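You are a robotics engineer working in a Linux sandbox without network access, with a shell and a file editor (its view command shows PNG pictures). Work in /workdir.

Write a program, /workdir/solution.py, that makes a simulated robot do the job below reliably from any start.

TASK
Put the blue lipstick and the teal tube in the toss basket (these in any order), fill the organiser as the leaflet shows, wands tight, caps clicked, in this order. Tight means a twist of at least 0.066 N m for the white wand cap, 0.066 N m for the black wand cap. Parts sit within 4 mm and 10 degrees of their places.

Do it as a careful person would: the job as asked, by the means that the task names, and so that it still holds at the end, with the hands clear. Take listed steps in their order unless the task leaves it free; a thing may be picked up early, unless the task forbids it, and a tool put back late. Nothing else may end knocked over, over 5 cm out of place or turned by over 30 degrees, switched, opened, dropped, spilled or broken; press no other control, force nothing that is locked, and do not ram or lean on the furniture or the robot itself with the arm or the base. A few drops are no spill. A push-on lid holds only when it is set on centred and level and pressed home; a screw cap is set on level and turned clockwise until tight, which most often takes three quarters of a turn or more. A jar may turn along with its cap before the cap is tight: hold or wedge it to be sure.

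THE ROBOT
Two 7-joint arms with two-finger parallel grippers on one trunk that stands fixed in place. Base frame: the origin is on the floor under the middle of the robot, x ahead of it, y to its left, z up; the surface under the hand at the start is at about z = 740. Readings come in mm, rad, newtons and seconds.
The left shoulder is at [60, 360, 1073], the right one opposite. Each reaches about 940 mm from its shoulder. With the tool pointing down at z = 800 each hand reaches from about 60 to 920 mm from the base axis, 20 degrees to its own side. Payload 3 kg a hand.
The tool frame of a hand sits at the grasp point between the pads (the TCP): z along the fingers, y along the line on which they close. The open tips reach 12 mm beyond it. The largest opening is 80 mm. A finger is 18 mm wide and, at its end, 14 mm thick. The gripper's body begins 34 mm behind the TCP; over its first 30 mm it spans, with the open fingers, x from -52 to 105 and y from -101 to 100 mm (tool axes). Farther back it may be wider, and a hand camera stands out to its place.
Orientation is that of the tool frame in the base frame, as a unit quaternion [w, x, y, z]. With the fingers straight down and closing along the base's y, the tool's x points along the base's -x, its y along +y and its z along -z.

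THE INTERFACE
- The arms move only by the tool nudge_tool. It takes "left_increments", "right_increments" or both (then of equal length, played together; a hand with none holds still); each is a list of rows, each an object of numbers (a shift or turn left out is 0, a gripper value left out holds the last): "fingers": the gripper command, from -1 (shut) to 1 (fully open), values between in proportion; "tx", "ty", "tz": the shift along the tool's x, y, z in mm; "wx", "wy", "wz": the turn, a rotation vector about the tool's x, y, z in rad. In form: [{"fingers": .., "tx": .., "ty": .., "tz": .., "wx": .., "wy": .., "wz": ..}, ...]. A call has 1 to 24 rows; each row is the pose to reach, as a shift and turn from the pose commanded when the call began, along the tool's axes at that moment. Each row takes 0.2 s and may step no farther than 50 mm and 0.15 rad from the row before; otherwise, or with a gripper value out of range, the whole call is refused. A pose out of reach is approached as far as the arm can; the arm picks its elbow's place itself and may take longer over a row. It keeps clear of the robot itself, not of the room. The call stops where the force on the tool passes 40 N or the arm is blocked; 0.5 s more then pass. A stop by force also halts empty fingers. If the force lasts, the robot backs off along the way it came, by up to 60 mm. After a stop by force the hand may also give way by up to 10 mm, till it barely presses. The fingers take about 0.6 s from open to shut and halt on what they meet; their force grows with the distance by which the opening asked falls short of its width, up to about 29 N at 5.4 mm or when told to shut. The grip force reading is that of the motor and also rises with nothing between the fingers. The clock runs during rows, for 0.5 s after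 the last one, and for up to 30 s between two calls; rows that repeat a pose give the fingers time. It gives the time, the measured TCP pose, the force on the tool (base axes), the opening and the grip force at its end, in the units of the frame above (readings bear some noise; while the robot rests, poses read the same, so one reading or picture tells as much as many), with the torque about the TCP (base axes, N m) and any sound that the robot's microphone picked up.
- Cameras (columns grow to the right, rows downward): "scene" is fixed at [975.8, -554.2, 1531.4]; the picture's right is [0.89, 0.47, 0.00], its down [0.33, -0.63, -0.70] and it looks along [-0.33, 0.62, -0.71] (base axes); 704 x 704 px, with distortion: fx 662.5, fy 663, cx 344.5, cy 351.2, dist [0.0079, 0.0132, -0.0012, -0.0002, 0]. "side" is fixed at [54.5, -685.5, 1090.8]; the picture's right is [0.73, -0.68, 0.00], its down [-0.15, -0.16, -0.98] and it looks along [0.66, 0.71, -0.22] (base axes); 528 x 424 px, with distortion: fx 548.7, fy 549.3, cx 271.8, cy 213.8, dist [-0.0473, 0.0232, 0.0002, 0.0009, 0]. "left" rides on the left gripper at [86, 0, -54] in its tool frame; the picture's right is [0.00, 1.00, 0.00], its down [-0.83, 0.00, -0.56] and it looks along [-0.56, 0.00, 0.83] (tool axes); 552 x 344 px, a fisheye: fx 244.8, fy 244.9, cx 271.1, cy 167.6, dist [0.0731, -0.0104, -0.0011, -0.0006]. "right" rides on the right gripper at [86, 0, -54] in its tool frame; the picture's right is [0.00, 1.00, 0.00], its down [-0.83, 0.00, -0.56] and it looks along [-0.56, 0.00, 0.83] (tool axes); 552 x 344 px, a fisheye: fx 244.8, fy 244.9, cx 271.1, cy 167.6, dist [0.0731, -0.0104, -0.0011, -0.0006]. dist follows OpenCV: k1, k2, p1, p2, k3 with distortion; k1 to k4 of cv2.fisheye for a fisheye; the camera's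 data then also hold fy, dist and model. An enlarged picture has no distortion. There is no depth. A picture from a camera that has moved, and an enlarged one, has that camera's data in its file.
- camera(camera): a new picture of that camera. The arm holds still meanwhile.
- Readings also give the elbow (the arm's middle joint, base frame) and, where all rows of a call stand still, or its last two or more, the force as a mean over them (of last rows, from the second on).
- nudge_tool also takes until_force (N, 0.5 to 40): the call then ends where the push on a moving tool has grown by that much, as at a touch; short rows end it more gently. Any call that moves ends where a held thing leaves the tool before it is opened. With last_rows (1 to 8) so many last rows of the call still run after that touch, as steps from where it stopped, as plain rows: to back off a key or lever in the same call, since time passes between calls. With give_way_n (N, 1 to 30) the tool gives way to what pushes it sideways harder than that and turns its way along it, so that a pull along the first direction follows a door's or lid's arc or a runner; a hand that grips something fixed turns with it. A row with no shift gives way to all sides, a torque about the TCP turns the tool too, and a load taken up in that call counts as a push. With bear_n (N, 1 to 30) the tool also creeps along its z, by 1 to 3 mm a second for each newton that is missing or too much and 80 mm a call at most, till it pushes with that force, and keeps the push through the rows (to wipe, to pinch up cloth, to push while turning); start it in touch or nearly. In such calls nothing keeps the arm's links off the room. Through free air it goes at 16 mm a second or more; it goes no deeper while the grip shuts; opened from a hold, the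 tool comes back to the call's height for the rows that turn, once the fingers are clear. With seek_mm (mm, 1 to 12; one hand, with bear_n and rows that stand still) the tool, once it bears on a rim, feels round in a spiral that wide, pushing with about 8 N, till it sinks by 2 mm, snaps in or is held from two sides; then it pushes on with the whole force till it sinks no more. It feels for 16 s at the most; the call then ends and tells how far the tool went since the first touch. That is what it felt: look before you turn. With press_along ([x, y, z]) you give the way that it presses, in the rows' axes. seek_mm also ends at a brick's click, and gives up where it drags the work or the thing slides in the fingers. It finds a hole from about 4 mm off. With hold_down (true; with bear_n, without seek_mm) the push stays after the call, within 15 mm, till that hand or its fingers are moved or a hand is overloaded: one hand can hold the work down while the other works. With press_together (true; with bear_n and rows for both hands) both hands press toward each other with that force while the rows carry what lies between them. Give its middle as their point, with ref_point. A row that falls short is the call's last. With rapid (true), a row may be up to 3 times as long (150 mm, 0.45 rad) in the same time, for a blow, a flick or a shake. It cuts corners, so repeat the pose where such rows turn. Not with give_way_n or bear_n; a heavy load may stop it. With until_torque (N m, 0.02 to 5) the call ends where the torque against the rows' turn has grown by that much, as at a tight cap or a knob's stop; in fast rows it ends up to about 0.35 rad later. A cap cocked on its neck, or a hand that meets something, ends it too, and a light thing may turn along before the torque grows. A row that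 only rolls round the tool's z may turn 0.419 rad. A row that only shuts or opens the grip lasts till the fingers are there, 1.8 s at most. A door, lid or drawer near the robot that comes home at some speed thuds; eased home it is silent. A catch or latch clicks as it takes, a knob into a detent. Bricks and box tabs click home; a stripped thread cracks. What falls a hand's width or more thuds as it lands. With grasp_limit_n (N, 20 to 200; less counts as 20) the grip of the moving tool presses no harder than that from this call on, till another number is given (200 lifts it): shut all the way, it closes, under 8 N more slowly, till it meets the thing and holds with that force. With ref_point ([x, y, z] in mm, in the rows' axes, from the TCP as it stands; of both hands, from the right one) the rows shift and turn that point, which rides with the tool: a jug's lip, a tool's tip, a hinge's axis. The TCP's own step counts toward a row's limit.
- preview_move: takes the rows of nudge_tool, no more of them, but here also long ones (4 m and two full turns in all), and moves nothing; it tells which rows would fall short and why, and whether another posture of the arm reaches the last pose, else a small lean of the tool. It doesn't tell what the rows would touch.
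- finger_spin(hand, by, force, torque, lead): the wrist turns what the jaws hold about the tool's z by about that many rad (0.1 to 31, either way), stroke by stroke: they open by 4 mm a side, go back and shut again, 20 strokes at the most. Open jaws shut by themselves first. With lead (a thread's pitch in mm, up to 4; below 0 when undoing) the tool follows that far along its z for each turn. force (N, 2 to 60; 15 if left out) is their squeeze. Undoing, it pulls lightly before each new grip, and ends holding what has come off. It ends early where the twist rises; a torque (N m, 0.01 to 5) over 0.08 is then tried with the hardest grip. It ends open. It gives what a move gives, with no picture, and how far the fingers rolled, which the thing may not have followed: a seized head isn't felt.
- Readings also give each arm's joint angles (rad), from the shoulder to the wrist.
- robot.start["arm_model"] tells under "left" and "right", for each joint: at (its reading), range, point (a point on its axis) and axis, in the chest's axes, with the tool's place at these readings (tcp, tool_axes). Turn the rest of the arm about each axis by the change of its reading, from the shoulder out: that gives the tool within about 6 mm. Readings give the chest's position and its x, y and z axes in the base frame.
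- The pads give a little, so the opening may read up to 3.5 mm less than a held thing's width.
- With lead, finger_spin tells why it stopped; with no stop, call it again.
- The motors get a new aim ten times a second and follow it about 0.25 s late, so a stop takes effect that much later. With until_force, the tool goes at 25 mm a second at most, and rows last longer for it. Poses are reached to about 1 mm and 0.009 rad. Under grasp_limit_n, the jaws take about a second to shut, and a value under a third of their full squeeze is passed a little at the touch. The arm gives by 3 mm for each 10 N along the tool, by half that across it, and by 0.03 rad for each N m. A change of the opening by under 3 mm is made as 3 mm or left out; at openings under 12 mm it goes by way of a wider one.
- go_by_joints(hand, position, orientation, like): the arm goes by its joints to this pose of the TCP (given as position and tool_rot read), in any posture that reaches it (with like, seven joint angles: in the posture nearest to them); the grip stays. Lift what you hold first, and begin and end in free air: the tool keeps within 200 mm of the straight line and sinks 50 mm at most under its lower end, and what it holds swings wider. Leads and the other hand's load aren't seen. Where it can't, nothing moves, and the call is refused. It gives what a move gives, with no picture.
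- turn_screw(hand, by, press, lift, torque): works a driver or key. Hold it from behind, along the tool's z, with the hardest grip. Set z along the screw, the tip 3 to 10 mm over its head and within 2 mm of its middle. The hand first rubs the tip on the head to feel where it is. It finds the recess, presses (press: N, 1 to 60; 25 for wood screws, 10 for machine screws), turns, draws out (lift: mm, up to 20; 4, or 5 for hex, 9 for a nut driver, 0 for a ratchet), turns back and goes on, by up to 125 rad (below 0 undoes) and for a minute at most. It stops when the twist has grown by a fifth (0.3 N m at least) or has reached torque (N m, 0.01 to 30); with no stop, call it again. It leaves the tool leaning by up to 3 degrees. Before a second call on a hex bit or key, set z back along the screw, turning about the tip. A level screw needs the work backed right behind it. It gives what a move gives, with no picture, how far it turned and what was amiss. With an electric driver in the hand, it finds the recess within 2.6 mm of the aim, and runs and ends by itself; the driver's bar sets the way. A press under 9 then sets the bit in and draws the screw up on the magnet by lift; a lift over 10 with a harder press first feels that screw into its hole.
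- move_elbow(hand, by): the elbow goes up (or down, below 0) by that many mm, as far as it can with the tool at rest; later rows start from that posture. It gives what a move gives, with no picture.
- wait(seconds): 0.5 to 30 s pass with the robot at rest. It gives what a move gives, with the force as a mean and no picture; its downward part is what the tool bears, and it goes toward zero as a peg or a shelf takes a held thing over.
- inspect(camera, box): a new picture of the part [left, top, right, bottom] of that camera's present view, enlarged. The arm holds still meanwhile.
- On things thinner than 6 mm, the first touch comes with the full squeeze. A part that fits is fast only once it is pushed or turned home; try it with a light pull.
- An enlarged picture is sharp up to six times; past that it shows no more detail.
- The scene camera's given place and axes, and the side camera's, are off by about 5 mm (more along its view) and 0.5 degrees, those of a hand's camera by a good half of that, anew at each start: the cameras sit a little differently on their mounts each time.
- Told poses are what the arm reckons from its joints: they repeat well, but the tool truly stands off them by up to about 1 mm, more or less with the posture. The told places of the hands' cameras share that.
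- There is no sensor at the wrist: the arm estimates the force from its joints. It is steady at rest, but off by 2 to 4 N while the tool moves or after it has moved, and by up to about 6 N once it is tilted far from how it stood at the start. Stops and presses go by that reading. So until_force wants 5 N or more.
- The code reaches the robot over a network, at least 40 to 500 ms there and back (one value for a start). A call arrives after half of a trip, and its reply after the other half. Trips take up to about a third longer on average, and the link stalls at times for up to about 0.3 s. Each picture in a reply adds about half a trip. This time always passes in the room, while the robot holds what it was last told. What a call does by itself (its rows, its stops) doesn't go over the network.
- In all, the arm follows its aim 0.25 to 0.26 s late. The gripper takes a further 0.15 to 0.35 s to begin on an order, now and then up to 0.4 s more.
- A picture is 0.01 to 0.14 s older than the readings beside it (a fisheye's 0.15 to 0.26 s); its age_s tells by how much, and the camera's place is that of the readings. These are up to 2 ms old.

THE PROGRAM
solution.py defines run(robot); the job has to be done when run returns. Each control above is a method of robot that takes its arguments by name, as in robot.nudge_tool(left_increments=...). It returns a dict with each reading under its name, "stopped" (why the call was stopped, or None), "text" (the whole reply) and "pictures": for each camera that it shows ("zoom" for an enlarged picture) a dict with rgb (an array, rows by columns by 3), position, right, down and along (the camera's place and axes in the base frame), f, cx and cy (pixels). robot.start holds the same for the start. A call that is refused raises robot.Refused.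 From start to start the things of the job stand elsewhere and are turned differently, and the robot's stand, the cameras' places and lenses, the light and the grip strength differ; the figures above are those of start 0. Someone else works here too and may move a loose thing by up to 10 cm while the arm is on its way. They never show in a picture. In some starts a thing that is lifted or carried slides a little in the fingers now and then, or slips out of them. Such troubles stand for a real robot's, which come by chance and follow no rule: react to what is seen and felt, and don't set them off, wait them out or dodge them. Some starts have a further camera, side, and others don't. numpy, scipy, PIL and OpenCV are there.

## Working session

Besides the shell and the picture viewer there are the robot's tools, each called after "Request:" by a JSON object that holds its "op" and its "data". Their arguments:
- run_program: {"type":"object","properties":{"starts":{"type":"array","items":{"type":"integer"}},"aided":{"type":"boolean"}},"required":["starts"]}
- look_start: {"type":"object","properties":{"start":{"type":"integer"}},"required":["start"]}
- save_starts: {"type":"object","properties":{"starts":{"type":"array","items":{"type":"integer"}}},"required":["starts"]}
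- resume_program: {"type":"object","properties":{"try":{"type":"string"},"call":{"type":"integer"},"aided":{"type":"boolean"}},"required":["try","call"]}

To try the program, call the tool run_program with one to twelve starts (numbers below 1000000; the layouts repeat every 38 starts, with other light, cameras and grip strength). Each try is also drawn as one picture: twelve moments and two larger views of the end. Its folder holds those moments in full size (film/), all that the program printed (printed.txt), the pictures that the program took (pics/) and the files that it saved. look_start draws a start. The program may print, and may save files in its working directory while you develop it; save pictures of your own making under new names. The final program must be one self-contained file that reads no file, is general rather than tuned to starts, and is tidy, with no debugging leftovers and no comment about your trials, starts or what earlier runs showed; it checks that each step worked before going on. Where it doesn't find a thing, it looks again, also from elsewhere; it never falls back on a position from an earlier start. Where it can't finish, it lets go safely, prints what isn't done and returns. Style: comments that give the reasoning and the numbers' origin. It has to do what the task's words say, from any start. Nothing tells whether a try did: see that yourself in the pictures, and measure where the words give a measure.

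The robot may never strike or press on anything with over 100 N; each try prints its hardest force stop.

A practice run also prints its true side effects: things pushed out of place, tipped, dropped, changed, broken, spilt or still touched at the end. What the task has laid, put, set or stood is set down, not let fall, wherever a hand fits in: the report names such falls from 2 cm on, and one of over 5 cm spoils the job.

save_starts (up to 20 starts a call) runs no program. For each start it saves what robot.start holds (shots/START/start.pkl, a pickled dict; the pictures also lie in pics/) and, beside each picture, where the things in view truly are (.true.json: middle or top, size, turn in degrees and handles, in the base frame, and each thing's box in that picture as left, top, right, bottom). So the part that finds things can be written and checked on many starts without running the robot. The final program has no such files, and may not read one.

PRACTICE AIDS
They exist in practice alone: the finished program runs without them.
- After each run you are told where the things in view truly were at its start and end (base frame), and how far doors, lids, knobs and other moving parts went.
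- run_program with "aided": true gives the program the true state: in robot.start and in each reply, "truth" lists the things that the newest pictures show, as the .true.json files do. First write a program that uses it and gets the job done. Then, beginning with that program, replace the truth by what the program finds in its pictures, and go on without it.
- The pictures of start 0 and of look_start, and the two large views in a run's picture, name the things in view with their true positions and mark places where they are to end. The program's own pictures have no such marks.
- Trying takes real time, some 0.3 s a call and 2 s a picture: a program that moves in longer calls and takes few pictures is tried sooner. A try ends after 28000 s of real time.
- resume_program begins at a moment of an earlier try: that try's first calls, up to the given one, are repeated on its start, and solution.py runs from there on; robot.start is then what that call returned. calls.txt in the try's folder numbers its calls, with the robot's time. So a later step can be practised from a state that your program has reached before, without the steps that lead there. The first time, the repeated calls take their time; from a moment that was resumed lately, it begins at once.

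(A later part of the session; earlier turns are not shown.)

```bash
cd /workdir && ls && wc -l src/*.py && cat o1.txt | tail -60
```

```text
__pycache__
build.py
dev.py
ed.py
kp.py
leaflets.pkl
lg.py
lib0.py
mock.py
mont.py
mounts.pkl
o1.txt
o2.txt
off.py
pics
runs
sh.py
shots
sol.py
solution.py
src
start0
summ.py
t1.py
t10.py
t11.py
t12.py
t13.py
t14.py
t15.py
t16.py
t17.py
t18.py
t2.py
t20.py
t21.py
t22.py
t23.py
t24.py
t25.py
t26.py
t27.py
t28.py
t29.py
t3.py
t30.py
t31.py
t32.py
t33.py
t4.py
t5.py
t6.py
t7.py
t8.py
t9.py
t_cal.py
t_cal2.py
t_col.py
top.py
v
   262 src/a_things.py
   229 src/b_see.py
   272 src/c_find.py
   190 src/d_arm.py
   347 src/e_plan.py
   471 src/f_job.py
    34 src/z_collect.py
    94 src/z_dev.py
    25 src/z_exp.py
    24 src/z_reach.py
  1948 total
38 15/15 1576 calls 345s  ['slip blue lipstick', 'moved blue lipstick', 'HIT basket #164 box 3', 'HIT blue lipstick #6 box 0', 'HIT blue lipstick #7 box 3', 'moved pink lip cream', 'slip orange lip cream', 'moved orange lip cream', 'moved gold cap', 'slip gold cap', 'HIT gold cap #6 box 3'] extra ['blue lipstick', 'teal tube', 'pink lip cream', 'orange lip cream', 'gold cap'] ['blue lipstick>lie r-40:15.6', 'blue lipstick>basket r-47:4.7', 'pink lip cream>None r-20:4.7', 'orange lip cream>lie l0:12.1', 'orange lip cream>lie l10:11.6', 'gold cap>lie l-40:12.7', 'gold cap>gold lipstick l-39:4.8', 'gold cap>gold lipstick r-39:4.9'] ['Looking again: no hand can get at the blue lipstick.']
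39 11/15 926 calls 146s  ['moved brown lip cream', 'slip green lipstick', 'moved green lipstick'] extra ['teal tube'] [] ['Looking again: no hand can get at the green lipstick.', 'Not done: green lipstick, gold cap, black cap, red cap.']
40 15/15 983 calls 66s  ['moved teal tube', 'moved orange lip cream', 'moved gold lipstick', 'moved green lipstick', 'moved gold cap'] extra ['teal tube'] [] []
41 15/15 1046 calls 56s  ['moved red lipstick', 'moved green lipstick', 'moved black cap'] extra ['teal tube'] [] []
42 15/15 1057 calls 72s  ['slip teal tube', 'moved gold lipstick', 'moved gold cap', 'slip red cap'] extra ['teal tube', 'red cap'] ['teal tube>basket r-39:6.6', 'red cap>red lipstick l-39:5.6'] []
43 15/15 1176 calls 80s {'organiser': 45} ['moved blue lipstick', 'moved teal tube', 'slip pink lip cream', 'moved pink lip cream', 'slip orange lip cream', 'slip black wand cap', 'moved black lipstick'] extra ['teal tube', 'pink lip cream', 'red lipstick', 'orange lip cream', 'gold cap'] ['pink lip cream>lie r0:13.6', 'pink lip cream>organiser l-39:6.1', 'orange lip cream>lie r0:11.2', 'black wand cap>lie r-20:12.5', 'black wand cap>purple lip cream r-39:4.4'] []
44 4/15 572 calls 19s  ['slip pink lip cream'] extra ['pink lip cream', 'purple lip cream'] ['pink lip cream>organiser r-39:4.8'] ['Looking again: there is no clear way for the hand.', 'Not done: purple lip cream, brown lip cream, white wand cap, black wand cap, gold lipstick, black lipstick, red lipstick, green lipstick, gold cap, black cap, red cap.']
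45 15/15 987 calls 85s {'organiser': 45} ['moved teal tube', 'slip orange lip cream', 'moved black lipstick', 'moved green lipstick'] extra ['orange lip cream', 'black lipstick', 'purple lip cream'] ['orange lip cream>lie l-20:11.5', 'orange lip cream>organiser l-39:4.1', 'purple lip cream>None r28:10.6'] []
46 3/15 443 calls 80s  ['moved orange lip cream', 'slip orange lip cream'] extra ['teal tube'] [] ['Looking again: no hand can get at the orange lip cream.', 'Not done: orange lip cream, purple lip cream, brown lip cream, white wand cap, black wand cap, gold lipstick, black lipstick, red lipstick, green lipstick, gold cap, black cap, red cap.']
47 15/15 1003 calls 92s  ['moved pink lip cream', 'slip black wand cap', 'moved red lipstick'] extra ['teal tube', 'purple lip cream'] ['purple lip cream>None r-10:4.2', 'black wand cap>lie l0:10.7', 'black wand cap>purple lip cream r-39:4.4'] []
48 15/15 985 calls 48s  ['slip brown lip cream', 'moved brown lip cream', 'moved red lipstick', 'slip gold cap'] extra ['blue lipstick', 'teal tube', 'brown lip cream', 'gold cap'] ['gold cap>gold lipstick l-39:5.1'] []
49 15/15 1160 calls 78s  ['moved blue lipstick', 'slip pink lip cream', 'moved red lipstick', 'slip black lipstick', 'moved purple lip cream', 'slip white wand cap'] extra ['pink lip cream', 'gold lipstick', 'black lipstick', 'green lipstick'] ['pink lip cream>lie l-20:12.2', 'pink lip cream>lie l-20:12.3', 'pink lip cream>lie l0:13.3', 'pink lip cream>organiser l-47:4.3', 'white wand cap>pink lip cream l-39:4.3', 'black lipstick>organiser l-47:5.0'] []
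50 15/15 1023 calls 74s  ['moved orange lip cream', 'slip black lipstick', 'HIT black lipstick #5 box 3', 'HIT black lipstick #6 box 3', 'slip gold cap', 'moved red cap'] extra ['black lipstick', 'gold cap'] ['black lipstick>lie l0:12.3', 'black lipstick>organiser r-47:4.7', 'gold cap>gold lipstick l-39:5.2'] []
51 15/15 703 calls 41s  [] extra [] [] []
52 15/15 1064 calls 87s  ['slip blue lipstick', 'moved teal tube', 'slip red cap'] extra ['blue lipstick', 'black cap', 'red cap'] ['blue lipstick>lie r0:11.1', 'blue lipstick>basket r-47:5.7', 'blue lipstick>lie r0:10.3', 'blue lipstick>basket l-47:4.9', 'red cap>red lipstick l-39:5.5'] []
53 15/15 943 calls 59s  ['slip white wand cap', 'slip black wand cap'] extra ['green lipstick', 'black cap'] ['white wand cap>stand r-39:6.1', 'white wand cap>lie l-30:11.4', 'white wand cap>pink lip cream l-47:6.4', 'black wand cap>lie r0:10.8', 'black wand cap>purple lip cream r-39:5.3'] []
54 15/15 932 calls 66s {'organiser': 45} ['slip brown lip cream', 'moved gold lipstick', 'slip black lipstick'] extra ['brown lip cream', 'black lipstick', 'black cap'] ['pink lip cream>organiser l35:4.5', 'brown lip cream>organiser r-39:4.2', 'white wand cap>pink lip cream l47:5.0', 'black lipstick>lie l0:10.6', 'black lipstick>organiser l-47:4.8'] []
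55 15/15 1149 calls 104s  ['moved blue lipstick', 'moved brown lip cream', 'slip black lipstick', 'moved black lipstick', 'HIT black lipstick #6 box 0', 'moved gold cap'] extra ['black lipstick', 'red lipstick'] ['black lipstick>lie l0:11.1', 'black lipstick>lie l10:11.2', 'black lipstick>lie l10:13.1', 'black lipstick>organiser r-47:4.4'] []
56 15/15 704 calls 34s  [] extra [] [] []
57 15/15 989 calls 44s  ['moved blue lipstick', 'moved black cap'] extra [] [] []
58 15/15 1035 calls 54s  ['moved pink lip cream', 'slip orange lip cream', 'moved black lipstick'] extra ['orange lip cream', 'gold lipstick', 'green lipstick'] ['orange lip cream>lie l0:11.9', 'orange lip cream>lie r0:12.7', 'orange lip cream>organiser l-50:5.4'] []
```

```bash
cd /workdir && cat src/a*.py
```

```text
"""Sort the lip cosmetics: toss two, and fill the organiser as its leaflet shows.

The hand cameras do all the seeing. A survey finds the things by their colours, and the gold
frames of the organiser calibrate the cameras' mounts. Before every grip and every insertion
the edges of a solid model are fitted to a close picture. A planner picks the hand, its yaw and
its tilt by reach and clearance. Things are lowered by touch, and each step is checked.

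Lengths are mm and angles degrees unless said otherwise; positions are in the base frame.
"""
import contextlib
import copy
import functools
import itertools
import math
from collections import namedtuple

import cv2
import numpy as np
from scipy.optimize import least_squares
from scipy.spatial import cKDTree
from scipy.spatial.transform import Rotation

TABLE = 740.0
X, Y, Z = np.eye(3)
HANDS = ('left', 'right')


class Trouble(Exception):
    """A step did not work; the text says what was seen or felt."""


class Hidden(Trouble):
    """A picture shows too little of a thing to tell whether it is there."""


def turn(axis, degrees):
    return Rotation.from_rotvec(np.asarray(axis) * math.radians(degrees)).as_matrix()


def unit(v):
    return v / (np.linalg.norm(v, axis=-1, keepdims=True) + 1e-9)


def wrap(angle, period=360):
    return (angle + period / 2) % period - period / 2


def bearing(v):
    return math.degrees(math.atan2(v[1], v[0]))


def table_grid(xs, ys, height=0.0):
    x, y = np.meshgrid(xs, ys, indexing='ij')
    return np.stack([x, y, np.full(x.shape, TABLE + height)], -1)


# ----------------------------------------------------------------------------- the things
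# A thing is a stack of parts along its own z. A part runs from height z0 to z1; its section
# is a rounded rectangle with the half sizes `foot` at z0 and `head` at z1. `rims` names the
# rims that make a sharp edge in a picture: 'f' the foot, 'b' and 'n' the back and the near half
# of the head. All sizes were measured in close pictures.
Part = namedtuple('Part', 'z0 z1 foot head corner rims')
BEVEL = 0.3  # upper rims are rounded, which draws their outline in by this much
# `bands` are (height, radius, colour) on its side, `grips` the heights at which the TCP may
# take it, `width` what the pads meet there, `period` the turn after which it looks the same.
Kind = namedtuple('Kind', 'parts bands grips width period')


def rod(z0, z1, radius, rims):
    return Part(z0, z1, (radius, radius), (radius, radius), radius, rims)


def bar(z0, z1, half, corner, rims):
    return Part(z0, z1, (half, half), (half, half), corner, rims)


def open_lipstick(case, sleeve, top=68):
    """Taken by its sleeve, so that the pads never touch the soft bullet."""
    parts = [rod(0.6, 32, 9.9, 'fb'), rod(32, 54, 7.6, 'b'), rod(54, top, 6.1, 'f')]
    bands = [(8, 10, case), (24, 10, case), (44, 8, sleeve), (57, 4, 'bullet')]
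    return Kind(parts, bands, (53, 58), 15.2, 0)


def lipstick_cap(colour):
    return Kind([rod(0, 44, 9.9, 'fb')], [(h, 10, colour) for h in (7, 22, 38)], (39, 43, 48), 20, 0)


def open_bottle(colour):
    """The glass is hard to see, so the model is the cream, the shoulder, the neck and its mouth."""
    parts = [bar(6, 58, 8.3, 2.7, 'fb'), bar(57.2, 58, 9.7, 2.5, 'bn'), rod(57, 66, 3.8, 'fbn'), rod(65.9, 66, 2.8, 'bn')]
    return Kind(parts, [(h, 8, colour) for h in (12, 25, 38, 52)], (53, 57, 62), 19, 90)


def sealed_bottle(colour, cap):
    parts = [bar(6, 56.5, 8.2, 2.5, 'f'), bar(56.5, 98, 9.5, 3, 'fbn')]
    bands = [(12, 8, colour), (26, 8, colour), (42, 8, colour), (72, 9, cap), (90, 9, cap)]
    return Kind(parts, bands, (90, 94), 19, 90)


def wand(colour):
    parts = [rod(0, 12, 1.8, 'f'), rod(12, 46, 1.25, ''), bar(46, 50, 9.5, 3, 'f'), bar(50, 86, 9.5, 3, 'fbn')]
    return Kind(parts, [(62, 9, colour), (72, 9, colour), (82, 9, colour)], (80, 83), 19, 90)


KINDS = {
    'blue lipstick': open_lipstick('blue', 'gold', top=60),
    'teal tube': Kind([rod(0, 18, 9.5, 'f'), Part(18, 82, (9, 9), (13.3, 0.7), 9, 'fb')],
                      [(24, 8, 'teal'), (45, 5, 'teal'), (68, 2, 'teal')], (58,), 12, 180),
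    'pink lip cream': open_bottle('pink'),
    'purple lip cream': open_bottle('purple'),
    'orange lip cream': sealed_bottle('orange', 'gold'),
    'brown lip cream': sealed_bottle('brown', 'silver'),
    'white wand cap': wand('white'),
    'black wand cap': wand('black'),
    'gold lipstick': open_lipstick('gold', 'silver'),
    'black lipstick': open_lipstick('black', 'gold'),
    'red lipstick': open_lipstick('red', 'gold'),
    'green lipstick': Kind([rod(0, 76, 9.9, 'fb')], [(h, 10, 'green') for h in (8, 20, 52, 68)], (70, 74), 20, 0),
    'gold cap': lipstick_cap('gold'),
    'black cap': lipstick_cap('black'),
    'red cap': lipstick_cap('red'),
    'organiser': Kind([Part(0, 30, (90, 50), (90, 50), 2, '')], [], (), 0, 360),
    'basket': Kind([Part(0, 54, (56, 33), (66, 42.5), 13, 'fbn')], [], (), 0, 180),
    'stand': Kind([Part(0, 58, (39, 18), (39, 18), 1, 'fbn')], [], (), 0, 360),
}

# The leaflet, read from the organiser's front (the side marked KEEP, its -y): the cell of each
# thing in the organiser's frame, and what goes on what.
CELLS = {'pink lip cream': (-60, 26), 'orange lip cream': (-20, 26),
         'purple lip cream': (20, 26), 'brown lip cream': (60, 26),
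         'gold lipstick': (-60, -20), 'black lipstick': (-20, -20),
         'red lipstick': (20, -20), 'green lipstick': (60, -20)}
WANDS = {'white wand cap': 'pink lip cream', 'black wand cap': 'purple lip cream'}
CAPS = {'gold cap': 'gold lipstick', 'black cap': 'black lipstick', 'red cap': 'red lipstick'}
TOSS = ('blue lipstick', 'teal tube')
LOOSE = (*TOSS, *CELLS, *CAPS)
ORDER = (*TOSS, *list(CELLS)[:4], *WANDS, *list(CELLS)[4:], *CAPS)
BASES = {**dict.fromkeys(TOSS, 'basket'), **dict.fromkeys(CELLS, 'organiser'), **WANDS, **CAPS}
CELL_FLOOR = 10.0    # above the organiser's underside
GIRTH = 9.7          # the height of a lying thing's axis: all are 19 to 20 across
FRAME_HALF = 13.6    # from a cell's middle to the middle of the 2 mm gold line round it
WAND_HOLES = {'white wand cap': (-22.5, 0, 12), 'black wand cap': (22.5, 0, 12)}  # tips in the stand


def section(half, corner, count):
    """Evenly spaced points round a rounded rectangle."""
    corner = min(corner, *half)
    angles = (np.arange(65) + 0.5) * math.pi / 32
    ring = np.stack([np.cos(angles), np.sin(angles)], 1)
    ring = np.sign(ring) * (np.array(half) - corner) + corner * ring
    run = np.r_[0, np.cumsum(np.linalg.norm(np.diff(ring, axis=0), axis=1))]
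    at = np.arange(count) * run[-1] / count
    return np.stack([np.interp(at, run, ring[:, 0]), np.interp(at, run, ring[:, 1])], 1)


class Body:
    """A thing at a place: `foot` is the middle of its underside, `axes` holds its x, y, z."""

    def __init__(self, name, foot, axes=np.eye(3)):
        self.name, self.kind = name, KINDS[name]
        self.foot, self.axes = np.array(foot, float), np.array(axes, float)
        self.height = self.kind.parts[-1].z1
        self.lying = bool(self.axes[2, 2] < 0.5)
        self.yaw = bearing(self.axes[:, 2 if self.lying else 0])  # of a lying thing: from its foot to its head
        self.middle = self.point(self.height / 2 * Z)

    def point(self, local):
        return self.foot + np.asarray(local, float) @ self.axes.T

    def local(self, points):
        return (np.asarray(points, float) - self.foot) @ self.axes

    def moved(self, shift=np.zeros(3), rotation=np.eye(3), pivot=None):
        pivot = self.foot if pivot is None else pivot
        return Body(self.name, pivot + rotation @ (self.foot - pivot) + shift, rotation @ self.axes)

    def distance(self, points):
        """From its surface, below zero inside."""
        p = self.local(points)
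        nearest = np.inf
        for part in self.kind.parts:
            share = np.clip((p[..., 2:] - part.z0) / (part.z1 - part.z0), 0, 1)
            half = np.array(part.foot) * (1 - share) + np.array(part.head) * share
            corner = np.minimum(part.corner, half.min(-1))
            q = np.abs(p[..., :2]) - half + corner[..., None]
            side = np.linalg.norm(np.maximum(q, 0), axis=-1) + np.minimum(q.max(-1), 0) - corner
            end = np.maximum(part.z0 - p[..., 2], p[..., 2] - part.z1)
            outside = np.hypot(np.maximum(side, 0), np.maximum(end, 0))
            nearest = np.minimum(nearest, outside + np.minimum(np.maximum(side, end), 0))
        return nearest

    def hides(self, points, eye):
        """Which of the points it hides from the eye: each ray is walked where it passes near."""
        size = math.hypot(self.height / 2, max(math.hypot(*p.head) for p in self.kind.parts))
        rays = unit(eye - points)
        along = ((self.middle - points) * rays).sum(1)
        near = np.linalg.norm(points + along[:, None] * rays - self.middle, axis=1) < size
        steps = np.maximum(along[near, None] + np.linspace(-size, size, 60), 1.0)
        hidden = np.zeros(len(points), bool)
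        hidden[near] = (self.distance(points[near, None] + steps[..., None] * rays[near, None]) < -0.45).any(1)
        return hidden

    def edges(self, eye):
        """Points on its rims and on its outline as seen from the eye, and their tangents."""
        points, tangents = [], []
        if self.name == 'organiser':
            for cell, side, along in itertools.product(CELLS.values(), (X, Y, -X, -Y), range(-9, 10, 3)):
                tangents.append(np.cross(Z, side))
                points.append(np.r_[cell, self.height] + FRAME_HALF * side + along * tangents[-1])
            return self.point(points), np.array(tangents) @ self.axes.T
        view = self.local(eye)[:2]
        for part in self.kind.parts:
            ends = []
            for z, half, bevel, back, near in ((part.z0, part.foot, 0, 'f', 'f'), (part.z1, part.head, BEVEL, 'b', 'n')):
                ring = np.c_[section(half, part.corner, 192), np.full(192, z)]
                sight = ring[:, :2] - view
                aside = np.arctan2(sight[:, 0] * view[1] - sight[:, 1] * view[0], -sight @ view)
                ends.append(ring[[aside.argmin(), aside.argmax()]])
                along = unit(np.roll(ring, -1, 0) - np.roll(ring, 1, 0))
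                outward = np.cross(along, Z)
                sharp = np.where((outward[:, :2] * sight).sum(1) < 0, near in part.rims, back in part.rims)
                sharp &= np.arange(192) % (4 if max(half) > 5 else 8) == 0
                points += list((ring - bevel * (Z + outward))[sharp])
                tangents += list(along[sharp])
            for low, high in zip(*ends):
                for share in np.linspace(0, 1, int((part.z1 - part.z0) / 2.5) + 3)[1:-1]:
                    points.append(low + share * (high - low))
                    tangents.append(unit(high - low))
        points, tangents = self.point(points), np.array(tangents) @ self.axes.T
        seen = ~self.hides(points, eye)
        return points[seen], tangents[seen]

    def skin(self):
        """Points on its surface, some 5 mm apart, for clearance checks. Bottles get their glass."""
        points = [(x, y, 30) for x in range(-80, 81, 10) for y in range(-40, 41, 10)] * (self.name == 'organiser')
        for part in self.kind.parts:
            for share in np.linspace(0, 1, int((part.z1 - part.z0) / 8) + 2):
                half = np.array(part.foot) * (1 - share) + np.array(part.head) * share
                half = np.maximum(half, 9.5) if 'cream' in self.name and half[0] > 5 else half
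                ring = section(half, part.corner, max(12, int(half.sum() * 0.8)))
                points += [(*p, part.z0 + share * (part.z1 - part.z0)) for p in ring]
        return self.point(points)


def resting(name, foot, yaw, lying=False):
    return Body(name, foot, turn(Z, yaw) @ turn(Y, 90 * lying))


@functools.lru_cache(64)
def hand_boxes(gap):
    """The hand as boxes (low corner, high corner) in tool axes: the sizes given for it, made
    finer from pictures of one hand taken by the other. The first six are the fingers."""
    finger = [((-9, 0, -5), (9, 14, 12)), ((-10, 0, -14), (10, 20, -5)), ((-11, 0, -34), (11, 27, -14))]
    boxes = [np.array(box) + Y * gap / 2 for box in finger]
    boxes += [np.sort(box * (1, -1, 1), axis=0) for box in boxes]
    boxes += [((-21, -101, -50), (21, 101, -34)), ((-26, -101, -75), (26, 101, -50)),
              ((-33, -101, -105), (33, 101, -75)),                                   # body
              ((-52, -25, -80), (-20, 25, -41)),                                     # box on its back
              ((76, -17, -85), (106, 17, -47)), ((20, -13, -102), (90, 13, -66)),    # camera, stalk
              ((-62, -62, -280), (62, 62, -100))]                                    # wrist
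    return np.array(boxes, float)
```

```bash
cd /workdir && cat src/b*.py
```

```text
# ----------------------------------------------------------------------------- pictures
# Colours as (lightness, red - green, blue - green), in natural logs of the ratio to the white
# table, which cancels the light and the camera's cast. The values are medians of the things.
COLOURS = {'red': (-1.0, 0.72, 0.06), 'pink': (-0.5, 0.46, 0.18), 'purple': (-0.7, 0.23, 0.33),
           'blue': (-1.0, -0.13, 0.48), 'teal': (-0.6, -0.47, 0.08), 'green': (-1.2, -0.21, -0.19),
           'gold': (-0.3, 0.10, -0.46), 'wood': (-0.62, 0.18, -0.31), 'orange': (-0.65, 0.45, -0.23),
           'brown': (-0.8, 0.21, -0.08), 'marble': (-0.15, 0.19, -0.03), 'bullet': (-0.9, 0.68, 0.06),
           'black': (-1.45, 0, 0), 'grey': (-0.8, 0, 0.02), 'silver': (-0.3, 0.03, -0.03),
           'white': (-0.3, 0.02, -0.03), 'table': (0, 0, 0)}
PALE = ('white', 'silver')  # these can't be told from the table


class View:
    """A picture of a hand camera. `tool` is the hand's (position, axes, gap) at that moment,
    `white` the table's colour in this camera, `mount` the correction of the camera's place."""

    def __init__(self, picture, tool, white, mount):
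        self.picture, self.tool, self.white = picture, tool, white
        self.rgb = picture['rgb'].astype(np.float32) / white.astype(np.float32)
        self.remount(mount)
        self.usable = self._usable()
        logs = np.log(cv2.GaussianBlur(self.rgb, (0, 0), 0.7) * 150 + 10)
        self.red, self.blue = logs[..., 0] - logs[..., 1], logs[..., 2] - logs[..., 1]
        # Exposure and shadows change, so lightness is counted from the table in this picture.
        light = logs.mean(2)
        neutral = (np.hypot(self.red, self.blue) < 0.1) & (self.usable > 0)
        self.light = light - (np.percentile(light[neutral], 65) if neutral.mean() > 0.15 else math.log(140))
        self.maps = {}

    def remount(self, mount):
        """`mount`: a shift (mm) and a turn (mrad) of the camera, in its own axes."""
        told = np.array([self.picture[key] for key in ('right', 'down', 'along')])
        self.eye = self.picture['position'] + mount[:3] @ told
        self.axes = Rotation.from_rotvec(mount[3:] / 1000).as_matrix() @ told

    def project(self, points):
        p, c = self.picture, (np.asarray(points, float) - self.eye) @ self.axes.T
        if p.get('model') == 'fisheye':
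            radius = np.hypot(c[..., 0], c[..., 1]) + 1e-9
            angle = np.minimum(np.arctan2(radius, c[..., 2]), 1.5)
            scale = angle * np.polyval([*p['dist'][::-1], 1], angle * angle) / radius
        else:
            scale = 1 / np.maximum(c[..., 2], 1e-3)
        return c[..., :2] * scale[..., None] * (p['f'], p.get('fy', p['f'])) + (p['cx'], p['cy'])

    def _usable(self):
        """1 where the picture shows the room: not the hand itself, nor the lens's dark rim."""
        rows, columns = self.rgb.shape[:2]
        mask = np.ones((rows, columns), np.uint8)
        position, axes, gap = self.tool
        lattice = np.array(list(itertools.product((0, 0.5, 1), repeat=3)))
        for low, high in hand_boxes(gap)[:7]:
            pixels = self.project(position + (low - 0.7 + lattice * (high - low + 1.4)) @ axes.T)
            cv2.fillConvexPoly(mask, cv2.convexHull(np.clip(pixels, -9999, 9999).astype(np.int32)), 0)
        if self.picture.get('model') == 'fisheye':
            v, u = np.ogrid[:rows, :columns]
            mask[np.hypot(u - self.picture['cx'], v - self.picture['cy']) > 1.08 * self.picture['f']] = 0
        return mask.astype(np.float32)

    @staticmethod
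    def read(image, pixels):
        """The image at these pixels, zero outside it."""
        flat = np.asarray(pixels, np.float32).reshape(-1, 2)
        padded = np.resize(flat, (-(-len(flat) // 512), 512, 2))  # remap wants a small rectangle
        values = cv2.remap(image, padded, None, cv2.INTER_LINEAR).reshape(-1, *image.shape[2:])
        return values[:len(flat)].reshape(pixels.shape[:-1] + image.shape[2:])

    def sample(self, image, points):
        return self.read(image, self.project(points))

    def shows(self, points):
        return self.sample(self.usable, points) > 0.99

    def colour(self, name):
        """How well each pixel matches a colour, 0 to 1. Shade, gloss and blur change lightness
        and saturation much more than hue, so the tolerance is narrow only across the hue."""
        if name not in self.maps:
            light, red, blue = COLOURS[name]
            strength, dl = math.hypot(red, blue), self.light - light
            if strength > 0.1:
                along = np.maximum((self.red * red + self.blue * blue) / strength, 0.01)
                across = (self.red * blue - self.blue * red) / strength
                spread = 0.02 + along * (0.3 if name == 'bullet' else 0.09)
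                miss = (np.log(along / strength) / 0.42) ** 2 + (across / spread) ** 2 + (dl / 0.35) ** 2
            else:
                dl = {'black': np.maximum(dl, 0), 'table': np.minimum(dl, 0)}.get(name, dl)
                spread = 0.05 if name in ('table', 'grey') else 0.1
                miss = ((self.red - red) ** 2 + (self.blue - blue) ** 2) / spread ** 2 + (dl / 0.33) ** 2
            self.maps[name] = np.exp(-miss / 2).astype(np.float32)
        return self.maps[name]

    def gold(self):
        """Yellowness, in which the organiser's frames stand out from both marble and holes."""
        if 'yellowness' not in self.maps:
            self.maps['yellowness'] = np.maximum(-self.blue, 0)
        return self.maps['yellowness']

    def profiles(self, points, tangents, reach, gold):
        """Edge strength (0 to 1) along the normal of each model edge, out to `reach` mm.
        Returns it with the pixels, the normals and the scale in pixels a mm."""
        pixels = self.project(points)
        along = unit(self.project(points + 0.1 * tangents) - pixels)
        normals = along[:, ::-1] * (1, -1)
        scale = self.picture['f'] / np.median(np.linalg.norm(points - self.eye, axis=1))
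        half, span = int(reach * scale) + 2, max(2, round(2 * scale)) if gold else 1
        line = pixels[:, None] + np.arange(-half - span, half + span + 1)[:, None] * normals[:, None]
        if 'smooth' not in self.maps:
            self.maps['smooth'] = cv2.GaussianBlur(self.rgb, (0, 0), 0.8)
        image = self.gold() if gold else self.maps['smooth']
        values = sum(self.read(image, line + aside * along[:, None]) for aside in (-1.5, 0, 1.5)) / 3
        before, after = values[:, :-2 * span], values[:, 2 * span:]
        if gold:  # the middle of a line 2 mm wide
            values = cv2.GaussianBlur(values, (0, 1), 0.6 * scale)
            strength = np.maximum(values[:, span:-span] - (before + after) / 2, 0) / 0.08
        else:  # a step, with a change of colour counting double since shadows have none
            grey = (after - before).mean(2)
            tint = ((after - before - grey[..., None]) ** 2).sum(2)
            strength = np.sqrt(grey ** 2 + 2 * tint) / (cv2.blur((before + after).mean(2) / 2, (9, 1)) + 0.3) / 0.06
        return strength / (1 + strength) * (self.read(self.usable, line[:, span:-span]) > 0.99), pixels, normals, scale


# ----------------------------------------------------------------------------- fitting edges
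Fit = namedtuple('Fit', 'body quality matches')
# How a fit may move a body. It searches the plane of the first two columns of `frame` and turns
# about the third; `slack` is the expected error of its 3 shifts (mm) and 3 turns (degrees).
Freedom = namedtuple('Freedom', 'frame pivot slack')


def visible_edges(view, body, others):
    points, tangents = body.edges(view.eye)
    keep = view.shows(points)
    for other in others:
        if other.name != body.name and np.linalg.norm(other.foot - body.foot) < 200:
            keep &= ~other.hides(points, view.eye)
    return points[keep], tangents[keep]


def edge_rates(view, points, pixels, normals, freedom):
    """How many pixels each edge moves along its normal for a mm, or a degree, of each freedom."""
    moves = [np.broadcast_to(axis, points.shape) for axis in freedom.frame.T]
    moves += [np.cross(axis, points - freedom.pivot) * math.pi / 180 for axis in freedom.frame.T]
    return np.stack([((view.project(points + 0.1 * m) - pixels) * normals).sum(1) * 10 for m in moves], 1)


def search_edges(views, body, others, freedom, reach):
    """The shift within `reach` that lays the most model edges on edges of the pictures."""
    steps = np.linspace(-reach, reach, 2 * int(min(reach / 0.4, 20)) + 1)
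    shifts = np.array(list(itertools.product(steps, steps)))
    total, count = np.zeros(len(shifts)), 0
    for view in views:
        points, tangents = visible_edges(view, body, others)
        if len(points) < 8:
            continue
        strength, pixels, normals, scale = view.profiles(points, tangents, 1.5 * reach + 1, body.name == 'organiser')
        strength = cv2.dilate(strength, np.ones((1, 2 * int(scale * (steps[1] - steps[0]) * 0.6) + 1)))
        strength -= strength.mean(1, keepdims=True)  # an edge in a busy place proves little
        offsets = edge_rates(view, points, pixels, normals, freedom)[:, :2] @ shifts.T
        index = np.clip(np.rint(offsets).astype(int) + strength.shape[1] // 2, 0, strength.shape[1] - 1)
        total += np.take_along_axis(strength, index, 1).sum(0)
        count += len(points)
    return total.max() / (count + 10), body.moved(freedom.frame[:, :2] @ shifts[total.argmax()])


def refine_edges(views, body, others, freedom, windows=(1.2, 0.8, 0.5, 0.4)):
    """Robust least squares on the nearest edges, in ever narrower windows (mm)."""
    done, fit = np.zeros(6), Fit(body, 0.0, [])
    for window in windows:
        rates, misses, weights, matches = [], [], [], []
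        for view in views:
            points, tangents = visible_edges(view, body, others)
            if len(points) < 8:
                continue
            strength, pixels, normals, scale = view.profiles(points, tangents, 2 * window, body.name == 'organiser')
            offsets = np.arange(1, strength.shape[1] - 1) - strength.shape[1] // 2
            before, at, after = strength[:, :-2], strength[:, 1:-1], strength[:, 2:]
            peaks = at * (at >= before) * (at > after) * np.exp(-(offsets / max(window * scale, 1.2)) ** 2 / 2)
            pick = np.arange(len(peaks)), peaks.argmax(1)
            bend = np.minimum(before[pick] - 2 * at[pick] + after[pick], -1e-6)
            found = offsets[pick[1]] + np.clip((before[pick] - after[pick]) / bend / 2, -0.5, 0.5)
            rates.append(edge_rates(view, points, pixels, normals, freedom) / scale)
            misses.append(found / scale)
            weights.append(np.clip(peaks[pick] * 2.5 - 0.5, 0, 1))
            matches.append((view, body.local(points), pixels + found[:, None] * normals, normals / scale, weights[-1]))
        if not rates:
            break
        rates, misses, weights = map(np.concatenate, (rates, misses, weights))
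        prior, step = np.diag(1 / np.square(freedom.slack)), np.zeros(6)
        for _ in range(4):
            w = weights / (1 + ((misses - rates @ step) / (window / 2)) ** 2) / 0.4 ** 2
            step = np.linalg.solve(rates.T @ (w[:, None] * rates) + prior, rates.T @ (w * misses) - prior @ done)
        done += step
        rotation = Rotation.from_rotvec(freedom.frame @ np.radians(step[3:])).as_matrix()
        body = body.moved(freedom.frame @ step[:3], rotation, freedom.pivot)
        fit = Fit(body, weights.sum() / (len(weights) + 10), matches)
    return fit


def fit_edges(views, body, others, freedom, reach, turns=(0,)):
    """Search, then refine. `quality` is the share of the model's edges that were found."""
    starts = [body.moved(rotation=turn(freedom.frame[:, 2], t), pivot=freedom.pivot) for t in turns]
    found = sorted((search_edges(views, start, others, freedom, reach) for start in starts), key=lambda f: -f[0])
    return max((refine_edges(views, start, others, freedom) for _, start in found[:2]), key=lambda f: f.quality)


def fit_held(view, load, others, pivot):
    """The grip tells a held thing's place better than a picture does along the camera's sight.
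    What it can't tell is how far the thing has slid along itself since, nor its lean of a degree
    or so towards one finger, so these are searched for; what is known already gets a head start."""
    freedom = Freedom(load.axes[:, [0, 2, 1]], pivot, (0.15, 0.5, 0.3, 0.3, 0.3, 0.3))

    def best(known, guesses):
        fits = [refine_edges([view], body, others, freedom, (0.8, 0.5)) for body in (known, *guesses)]
        return max(fits, key=lambda fit: fit.quality + 0.07 * (fit is fits[0]))

    slid = best(load, [load.moved(-slide * load.axes[:, 2]) for slide in range(-8, 17) if abs(slide) > 1]).body
    return best(slid, [slid.moved(rotation=turn(slid.axes[:, 0], lean), pivot=pivot) for lean in (-1, 1)])


def fit_resting(views, body, others, reach, spin=4, head_start=0):
    """For a thing that stands or lies at a known height, and may have turned by `spin`. Gloss
    makes false edges, so the place where it is known to be can be given a head start."""
    spin = min(spin, 16 if body.lying else body.kind.period / 2)
    turns = np.linspace(-spin, spin, 2 * math.ceil(spin / (4 if spin < 20 else 9)) + 1)
    freedom = Freedom(np.eye(3), body.middle, (20, 20, 0.001, 0.001, 0.001, 20 if spin else 0.001))
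    found = fit_edges(views, body, others, freedom, reach, turns)
    stayed = refine_edges(views, body, others, freedom) if head_start else found
    return stayed if stayed.quality + head_start > found.quality else found
```

```bash
cd /workdir && cat src/c*.py
```

```text
# ----------------------------------------------------------------------------- finding by colour
AREA = (330, 1030, -520, 700)  # the table as far as the hands reach: x from, to, y from, to
# The leaflet is an A3 sheet leaning back at 60 degrees. Its reddish drawings of the organiser
# cover these rectangles: across from, to (rightward from its middle), up from, to.
DRAWINGS = ((-192, -110, 36, 68), (-90, 43, 30, 84), (58, 196, 34, 108), (-194, -105, 178, 212),
            (-88, -6, 176, 208), (14, 96, 176, 208), (114, 196, 176, 208))
LEAFLET_UP = np.array([0.5, 0, 0.866])


def likeness(views, name, feet, axis=Z):
    """For each of the feet, how much the pictures look as if that thing were there with its z
    along `axis`, 0 to 1: its colour bands must be where they belong, and stop at its outline."""
    kind = KINDS[name]
    first, last = kind.bands[0], kind.bands[-1]
    total, weight = np.zeros(len(feet)), np.zeros(len(feet))
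    for view in views:
        sight = view.eye - (feet + 30 * axis)
        facing = unit(sight - np.outer(sight @ axis, axis))
        aside = np.cross(axis, facing)
        match, shown = 0, np.ones(len(feet), bool)
        for height, radius, colour in kind.bands:
            pixels = view.project(feet + height * axis + radius * facing)
            match += np.log(0.04 + view.read(view.colour(colour), pixels))
            shown &= view.read(view.usable, pixels) > 0.99
        match = np.exp(match / len(kind.bands)) - 0.04
        beyond = [(first[2], (first[0] + 10) * axis + side * 15 * aside) for side in (-1, 1)]
        beyond += [(first[2], -8 * axis + 13 * facing), (last[2], (kind.parts[-1].z1 + 8) * axis - 13 * facing)]
        for colour, offset in beyond:
            if colour not in PALE:
                match *= 1 - 0.6 * view.sample(view.colour(colour), feet + offset)
        # A view counts for more when it is near and shows the thing from the side.
        worth = shown * (unit(sight) * facing).sum(1) * (300 / np.linalg.norm(sight, axis=1)) ** 2
        total += worth * match
        weight += worth
    return total / (weight + 0.2)


def looks_like(views, body):
    return likeness(views, body.name, body.foot[None], body.axes[:, 2])[0]


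def blend(views, image_of, points):
    """The mean over the views that show each point, the near ones counting for more."""
    total = weight = 0
    for view in views:
        pixels = view.project(points)
        worth = view.read(view.usable, pixels) * (300 / np.linalg.norm(points - view.eye, axis=-1)) ** 3
        total, weight = total + worth * view.read(image_of(view), pixels), weight + worth
    return total / (weight + 0.03)


def nearest(views, point, count=4):
    """The views that show the point from closest."""
    return sorted(views, key=lambda view: (not view.shows(point), np.linalg.norm(view.eye - point)))[:count]


def top_pattern(name, u, v):
    """Where a big thing's top has its colour, and the regions where it must not."""
    half = KINDS[name].parts[0].head
    out = np.maximum(abs(u) - half[0], abs(v) - half[1])
    around = (out > 5) & (out < 14)
    if name == 'organiser':
        cell = np.min([np.maximum(abs(u - x), abs(v - y)) for x, y in CELLS.values()], 0)
        return (out < -1) & (cell > 15), [cell < 11, around]
    return (out < -1) & (out > -12), [around]


def find_big(views, name, colour, count):
    """The `count` best places for the organiser, the basket or the stand, as (score, body),
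    by matching its top in the plane at its height."""
    grid = table_grid(np.arange(AREA[0] - 100, AREA[1] + 100, 3.0), np.arange(AREA[2] - 100, AREA[3] + 100, 3.0),
                      KINDS[name].parts[0].z1)
    image = blend(views, lambda view: view.colour(colour), grid).astype(np.float32)
    offsets = table_grid(*[np.arange(-120, 121, 3.0)] * 2) * (1, 1, 0)
    yaws, scores = np.arange(0, 180, 5), []
    for yaw in yaws:
        inside, outsides = top_pattern(name, *(offsets @ turn(Z, yaw)).transpose(2, 0, 1)[:2])
        pattern = inside / inside.sum() - sum(o / o.sum() for o in outsides) / len(outsides)
        scores.append(cv2.filter2D(image, -1, pattern.astype(np.float32), borderType=cv2.BORDER_CONSTANT))
    best, found = np.max(scores, 0), []
    for _ in range(count):
        at = np.unravel_index(best.argmax(), best.shape)
        yaw = yaws[np.argmax([score[at] for score in scores])]
        found.append((best[at], Body(name, (*grid[at][:2], TABLE), turn(Z, yaw))))
        best[np.linalg.norm(grid - grid[at], axis=-1) < 50] = -1
    return found


def fit_big(views, name, colour, known, contents):
    """The organiser or the basket: the best by its edges of the likely places and the known one.
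    The organiser's ends look alike, so it is taken to have turned by less than a quarter."""
    guesses = [body for _, body in find_big(views, name, colour, 3)]
    if known:
        guesses = [known] + [resting(name, body.foot, known.yaw + wrap(body.yaw - known.yaw, 180)) for body in guesses]
    fits = [fit_resting(nearest(views, body.foot), body, contents, 9) for body in guesses]
    return max(fits, key=lambda fit: fit.quality)


def facing_front(views, organiser):
    """The cells look the same from both sides; the gold word KEEP marks the front."""
    flipped = organiser.moved(rotation=turn(Z, 180), pivot=organiser.point((0, 3, 0)))
    word = np.array([(x, y, 30) for x in range(-18, 19) for y in range(-46, -37)], float)
    return max((organiser, flipped), key=lambda body: blend(views, View.gold, body.point(word)).mean())


def find_leaflet(views):
    """The leaflet as (middle of its foot, axes), by sweeping its plane through the pictures."""
    across, up = np.arange(-AREA[3], -AREA[2], 6.0), np.arange(8, 225, 8.0)
    u, v = np.meshgrid(np.arange(-222, 223, 6.0), up, indexing='ij')
    pattern = sum((u > a) & (u < b) & (v > c) & (v < d) for a, b, c, d in DRAWINGS).astype(np.float32)
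    reddish = {view: np.clip(view.red / 0.12, 0, 1) for view in views}

    def match(x, yaw):
        axes = turn(Z, yaw)
        points = (x, 0, TABLE) - across[:, None, None] * axes[:, 1] + up[:, None] * (axes @ LEAFLET_UP)
        image = blend(views, reddish.get, points).astype(np.float32)
        scores = cv2.matchTemplate(image, pattern, cv2.TM_CCOEFF_NORMED)[:, 0]
        return scores.max(), x, yaw, (x, 0, TABLE) - (across[scores.argmax()] + 222) * axes[:, 1]

    _, x, _, _ = max(match(x, 0) for x in range(700, 1080, 10))
    _, _, yaw, foot = max(match(x + dx, yaw) for dx in range(-15, 16, 3) for yaw in range(-4, 5))
    return foot, turn(Z, yaw)


def leaflet_points(foot, axes):
    """Its face and the sides of its easel, set proud by the sweep's error of 4 mm and 2 degrees."""
    face = [u * Y + v * LEAFLET_UP for u in range(-216, 217, 12) for v in range(0, 301, 12)]
    sides = [(0.5 * v, u, h) for u in (-216, 216) for v in range(0, 301, 30) for h in np.arange(0, 0.866 * v, 20)]
    points = np.array(face + sides)
    return foot + (points - (4 + 0.03 * abs(points[:, 1:2])) * X) @ axes.T


def under_leaflet(leaflet, points, margin):
    local = (points - leaflet[0]) @ leaflet[1]
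    return (local[..., 0] > -margin) & (abs(local[..., 1]) < 216 + margin)


def bare_share(views, points):
    """In what share of the views one sees bare table top through each point."""
    def bare(view):
        if 'bare' not in view.maps:
            view.maps['bare'] = cv2.erode((view.colour('table') > 0.25).astype(np.float32), np.ones((3, 3)))
        return view.maps['bare']
    return blend(views, bare, points)


def covered(views, grid, leaflet):
    """Where on the grid something hides the table: beyond its front edge, and not the leaflet."""
    bare = bare_share(views, grid + 8 * Z) > 0.55
    return ~bare & (np.cumsum(bare, 0) > 3) & ~under_leaflet(leaflet, grid, 5), bare


def find_clutter(views, known, leaflet):
    """What else stands about, as points on its hull, and the spots where the table is clear.
    Where the table is hidden something stands, no higher than where the pictures see past it."""
    grid = table_grid(np.arange(AREA[0], AREA[1] + 30, 10.0), np.arange(AREA[2], AREA[3] + 100, 10.0))
    taken, bare = covered(views, grid, leaflet)
    taken &= ~under_leaflet(leaflet, grid, 25)
    for body in known:
        taken &= body.distance(grid + 15 * Z) > 25
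    taken = cv2.morphologyEx(taken.astype(np.uint8), cv2.MORPH_OPEN, np.ones((2, 2))) > 0
    levels = np.arange(15, 280, 15.0)
    solid = np.zeros(taken.shape + levels.shape, bool)
    solid[taken] = np.cumsum(bare_share(views, grid[taken][:, None] + levels[:, None] * Z) > 0.4, 1) == 0
    core = np.all([np.roll(solid, s, axis) for axis, s in ((0, 1), (0, -1), (1, 1), (1, -1), (2, -1))], 0)
    clear = cv2.erode((bare & ~under_leaflet(leaflet, grid, 0)).astype(np.uint8), np.ones((9, 9)), borderValue=0) > 0
    return (grid[:, :, None] + levels[:, None] * Z)[solid & ~core], grid[clear]


def open_places(views, known, leaflet):
    """Where on the table a small thing could be: not bare, and not taken by a known thing."""
    feet = table_grid(np.arange(*AREA[:2], 3.0), np.arange(*AREA[2:], 3.0))
    feet = feet[covered(views, feet, leaflet)[0]]
    for body in known:
        feet = feet[body.distance(feet + 12 * Z) > 8]
    return feet


def find_standing(views, names, feet):
    """Gives each name its best place, as {name: (score, body)}. The surest goes first, and no
    two share a place."""
    scores, found = {name: likeness(views, name, feet) for name in names}, {}
    while scores and len(feet):
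        name = max(scores, key=lambda n: scores[n].max())
        score = scores.pop(name)
        apart = np.linalg.norm(feet - feet[score.argmax()], axis=1)
        peak = np.maximum(score - 0.7 * score.max(), 0) * (apart < 12) + 1e-9 * (apart == 0)
        found[name] = score.max(), Body(name, peak @ feet / peak.sum())
        for other in scores.values():
            other *= apart > 18
    return found


def find_lying(views, name, places):
    """The likeliest ways, as (score, body), in which the thing lies across one of the places."""
    found, middle = [], np.mean([band[0] for band in KINDS[name].bands])
    for yaw in range(0, 360, 10):
        axis = turn(Z, yaw) @ X
        feet = places + GIRTH * Z - middle * axis
        score = likeness(views, name, feet, axis)
        found.append((score.max(), resting(name, feet[score.argmax()], yaw, lying=True)))
    return sorted(found, key=lambda f: -f[0])


def area_in_basket(view, name, basket):
    """How many square mm of the basket's floor show the thing's colour."""
    floor = basket.point([(x, y, 12) for x in range(-56, 57, 2) for y in range(-33, 34, 2)])
    return 4 * (view.sample(view.colour(KINDS[name].bands[0][2]) * view.usable, floor) > 0.3).sum()


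def fit_stand(views, stand, others, reach):
    """Fits the stand by its own edges; the quality also counts the two wands in their holes."""
    wands = [wand_in(stand, name) for name in WANDS]
    fit = fit_resting(views, stand, others + wands, reach)
    caps = [fit_resting(views, wand_in(fit.body, name), [fit.body] + wands, 3) for name in WANDS]
    return fit._replace(quality=math.prod(f.quality for f in caps + [fit]) ** (1 / 3))


def find_stand(views, near, known):
    """The fit of the wand stand. A black cap over wood marks one end, and the wood tells
    which way it runs from there. Other things have these colours too, so places close to the
    point `near` are tried first, and the edges decide."""
    def wood(points):
        return blend(views, lambda view: view.colour('wood'), points)

    feet = table_grid(np.arange(*AREA[:2], 3.0), np.arange(*AREA[2:], 3.0)).reshape(-1, 3)
    score = likeness(views, 'black wand cap', feet + 12 * Z) * wood(feet + 25 * Z)
    score /= 1 + (np.linalg.norm(feet - near, axis=1) / 300) ** 2
    inside = [(x, y, z) for x in (-33, -11, 11, 33) for y in (-12, 12) for z in (15, 45)]
    found = [fit_stand(nearest(views, known.foot), known, [], 4)] if known else []
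    for _ in range(3):
        end = feet[score.argmax()]
        score *= np.linalg.norm(feet - end, axis=1) > 50
        stands = [Body('stand', end + (x, y, 0) - turn(Z, yaw) @ (22.5 * X), turn(Z, yaw))
                  for yaw in range(0, 360, 6) for x in (-6, 0, 6) for y in (-6, 0, 6)]
        stand = stands[wood(np.array([s.point(inside) for s in stands])).mean(1).argmax()]
        found.append(fit_stand(nearest(views, end), stand, [], 9))
    return max(found, key=lambda f: f.quality)


def wand_in(stand, name):
    return Body(name, stand.point(WAND_HOLES[name]), stand.axes)


def calibrate(views, organiser):
    """The mount of one camera from its pictures of the organiser, taken at different yaws: only
    the true mount lets all of them agree on where the organiser is. Returns (mount, organiser)."""
    matches = []
    for view in views:
        loose = Freedom(np.eye(3), organiser.point((0, 0, 30)), (20, 20, 10, 1, 1, 10))
        starts = [fit_edges([view], organiser.moved(lift * Z), [], loose, 16, (-4, 0, 4)) for lift in (-6, 0, 6)]
        fit = refine_edges([view], max(starts, key=lambda f: f.quality).body, [], loose)
        if fit.quality < 0.3:
            raise Trouble('the organiser is not clear in a calibration picture')
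        matches += fit.matches

    def placed(x):
        return organiser.moved((x[6], x[7], 0), turn(Z, x[8]))

    def misses(x):
        result = [x[:3] / 6, x[3:6] / 10]  # the mounts are off by some mm and some mrad
        for view, points, pixels, normals, weights in matches:
            view.remount(x[:6])
            result.append(((view.project(placed(x).point(points)) - pixels) * normals).sum(1) * weights / 0.3)
        return np.concatenate(result)

    solution = least_squares(misses, np.zeros(9), loss='soft_l1')
    if np.percentile(abs(solution.fun[6:]), 80) > 1.5:
        raise Trouble('the calibration pictures disagree about the organiser')
    return solution.x[:6], placed(solution.x)
```

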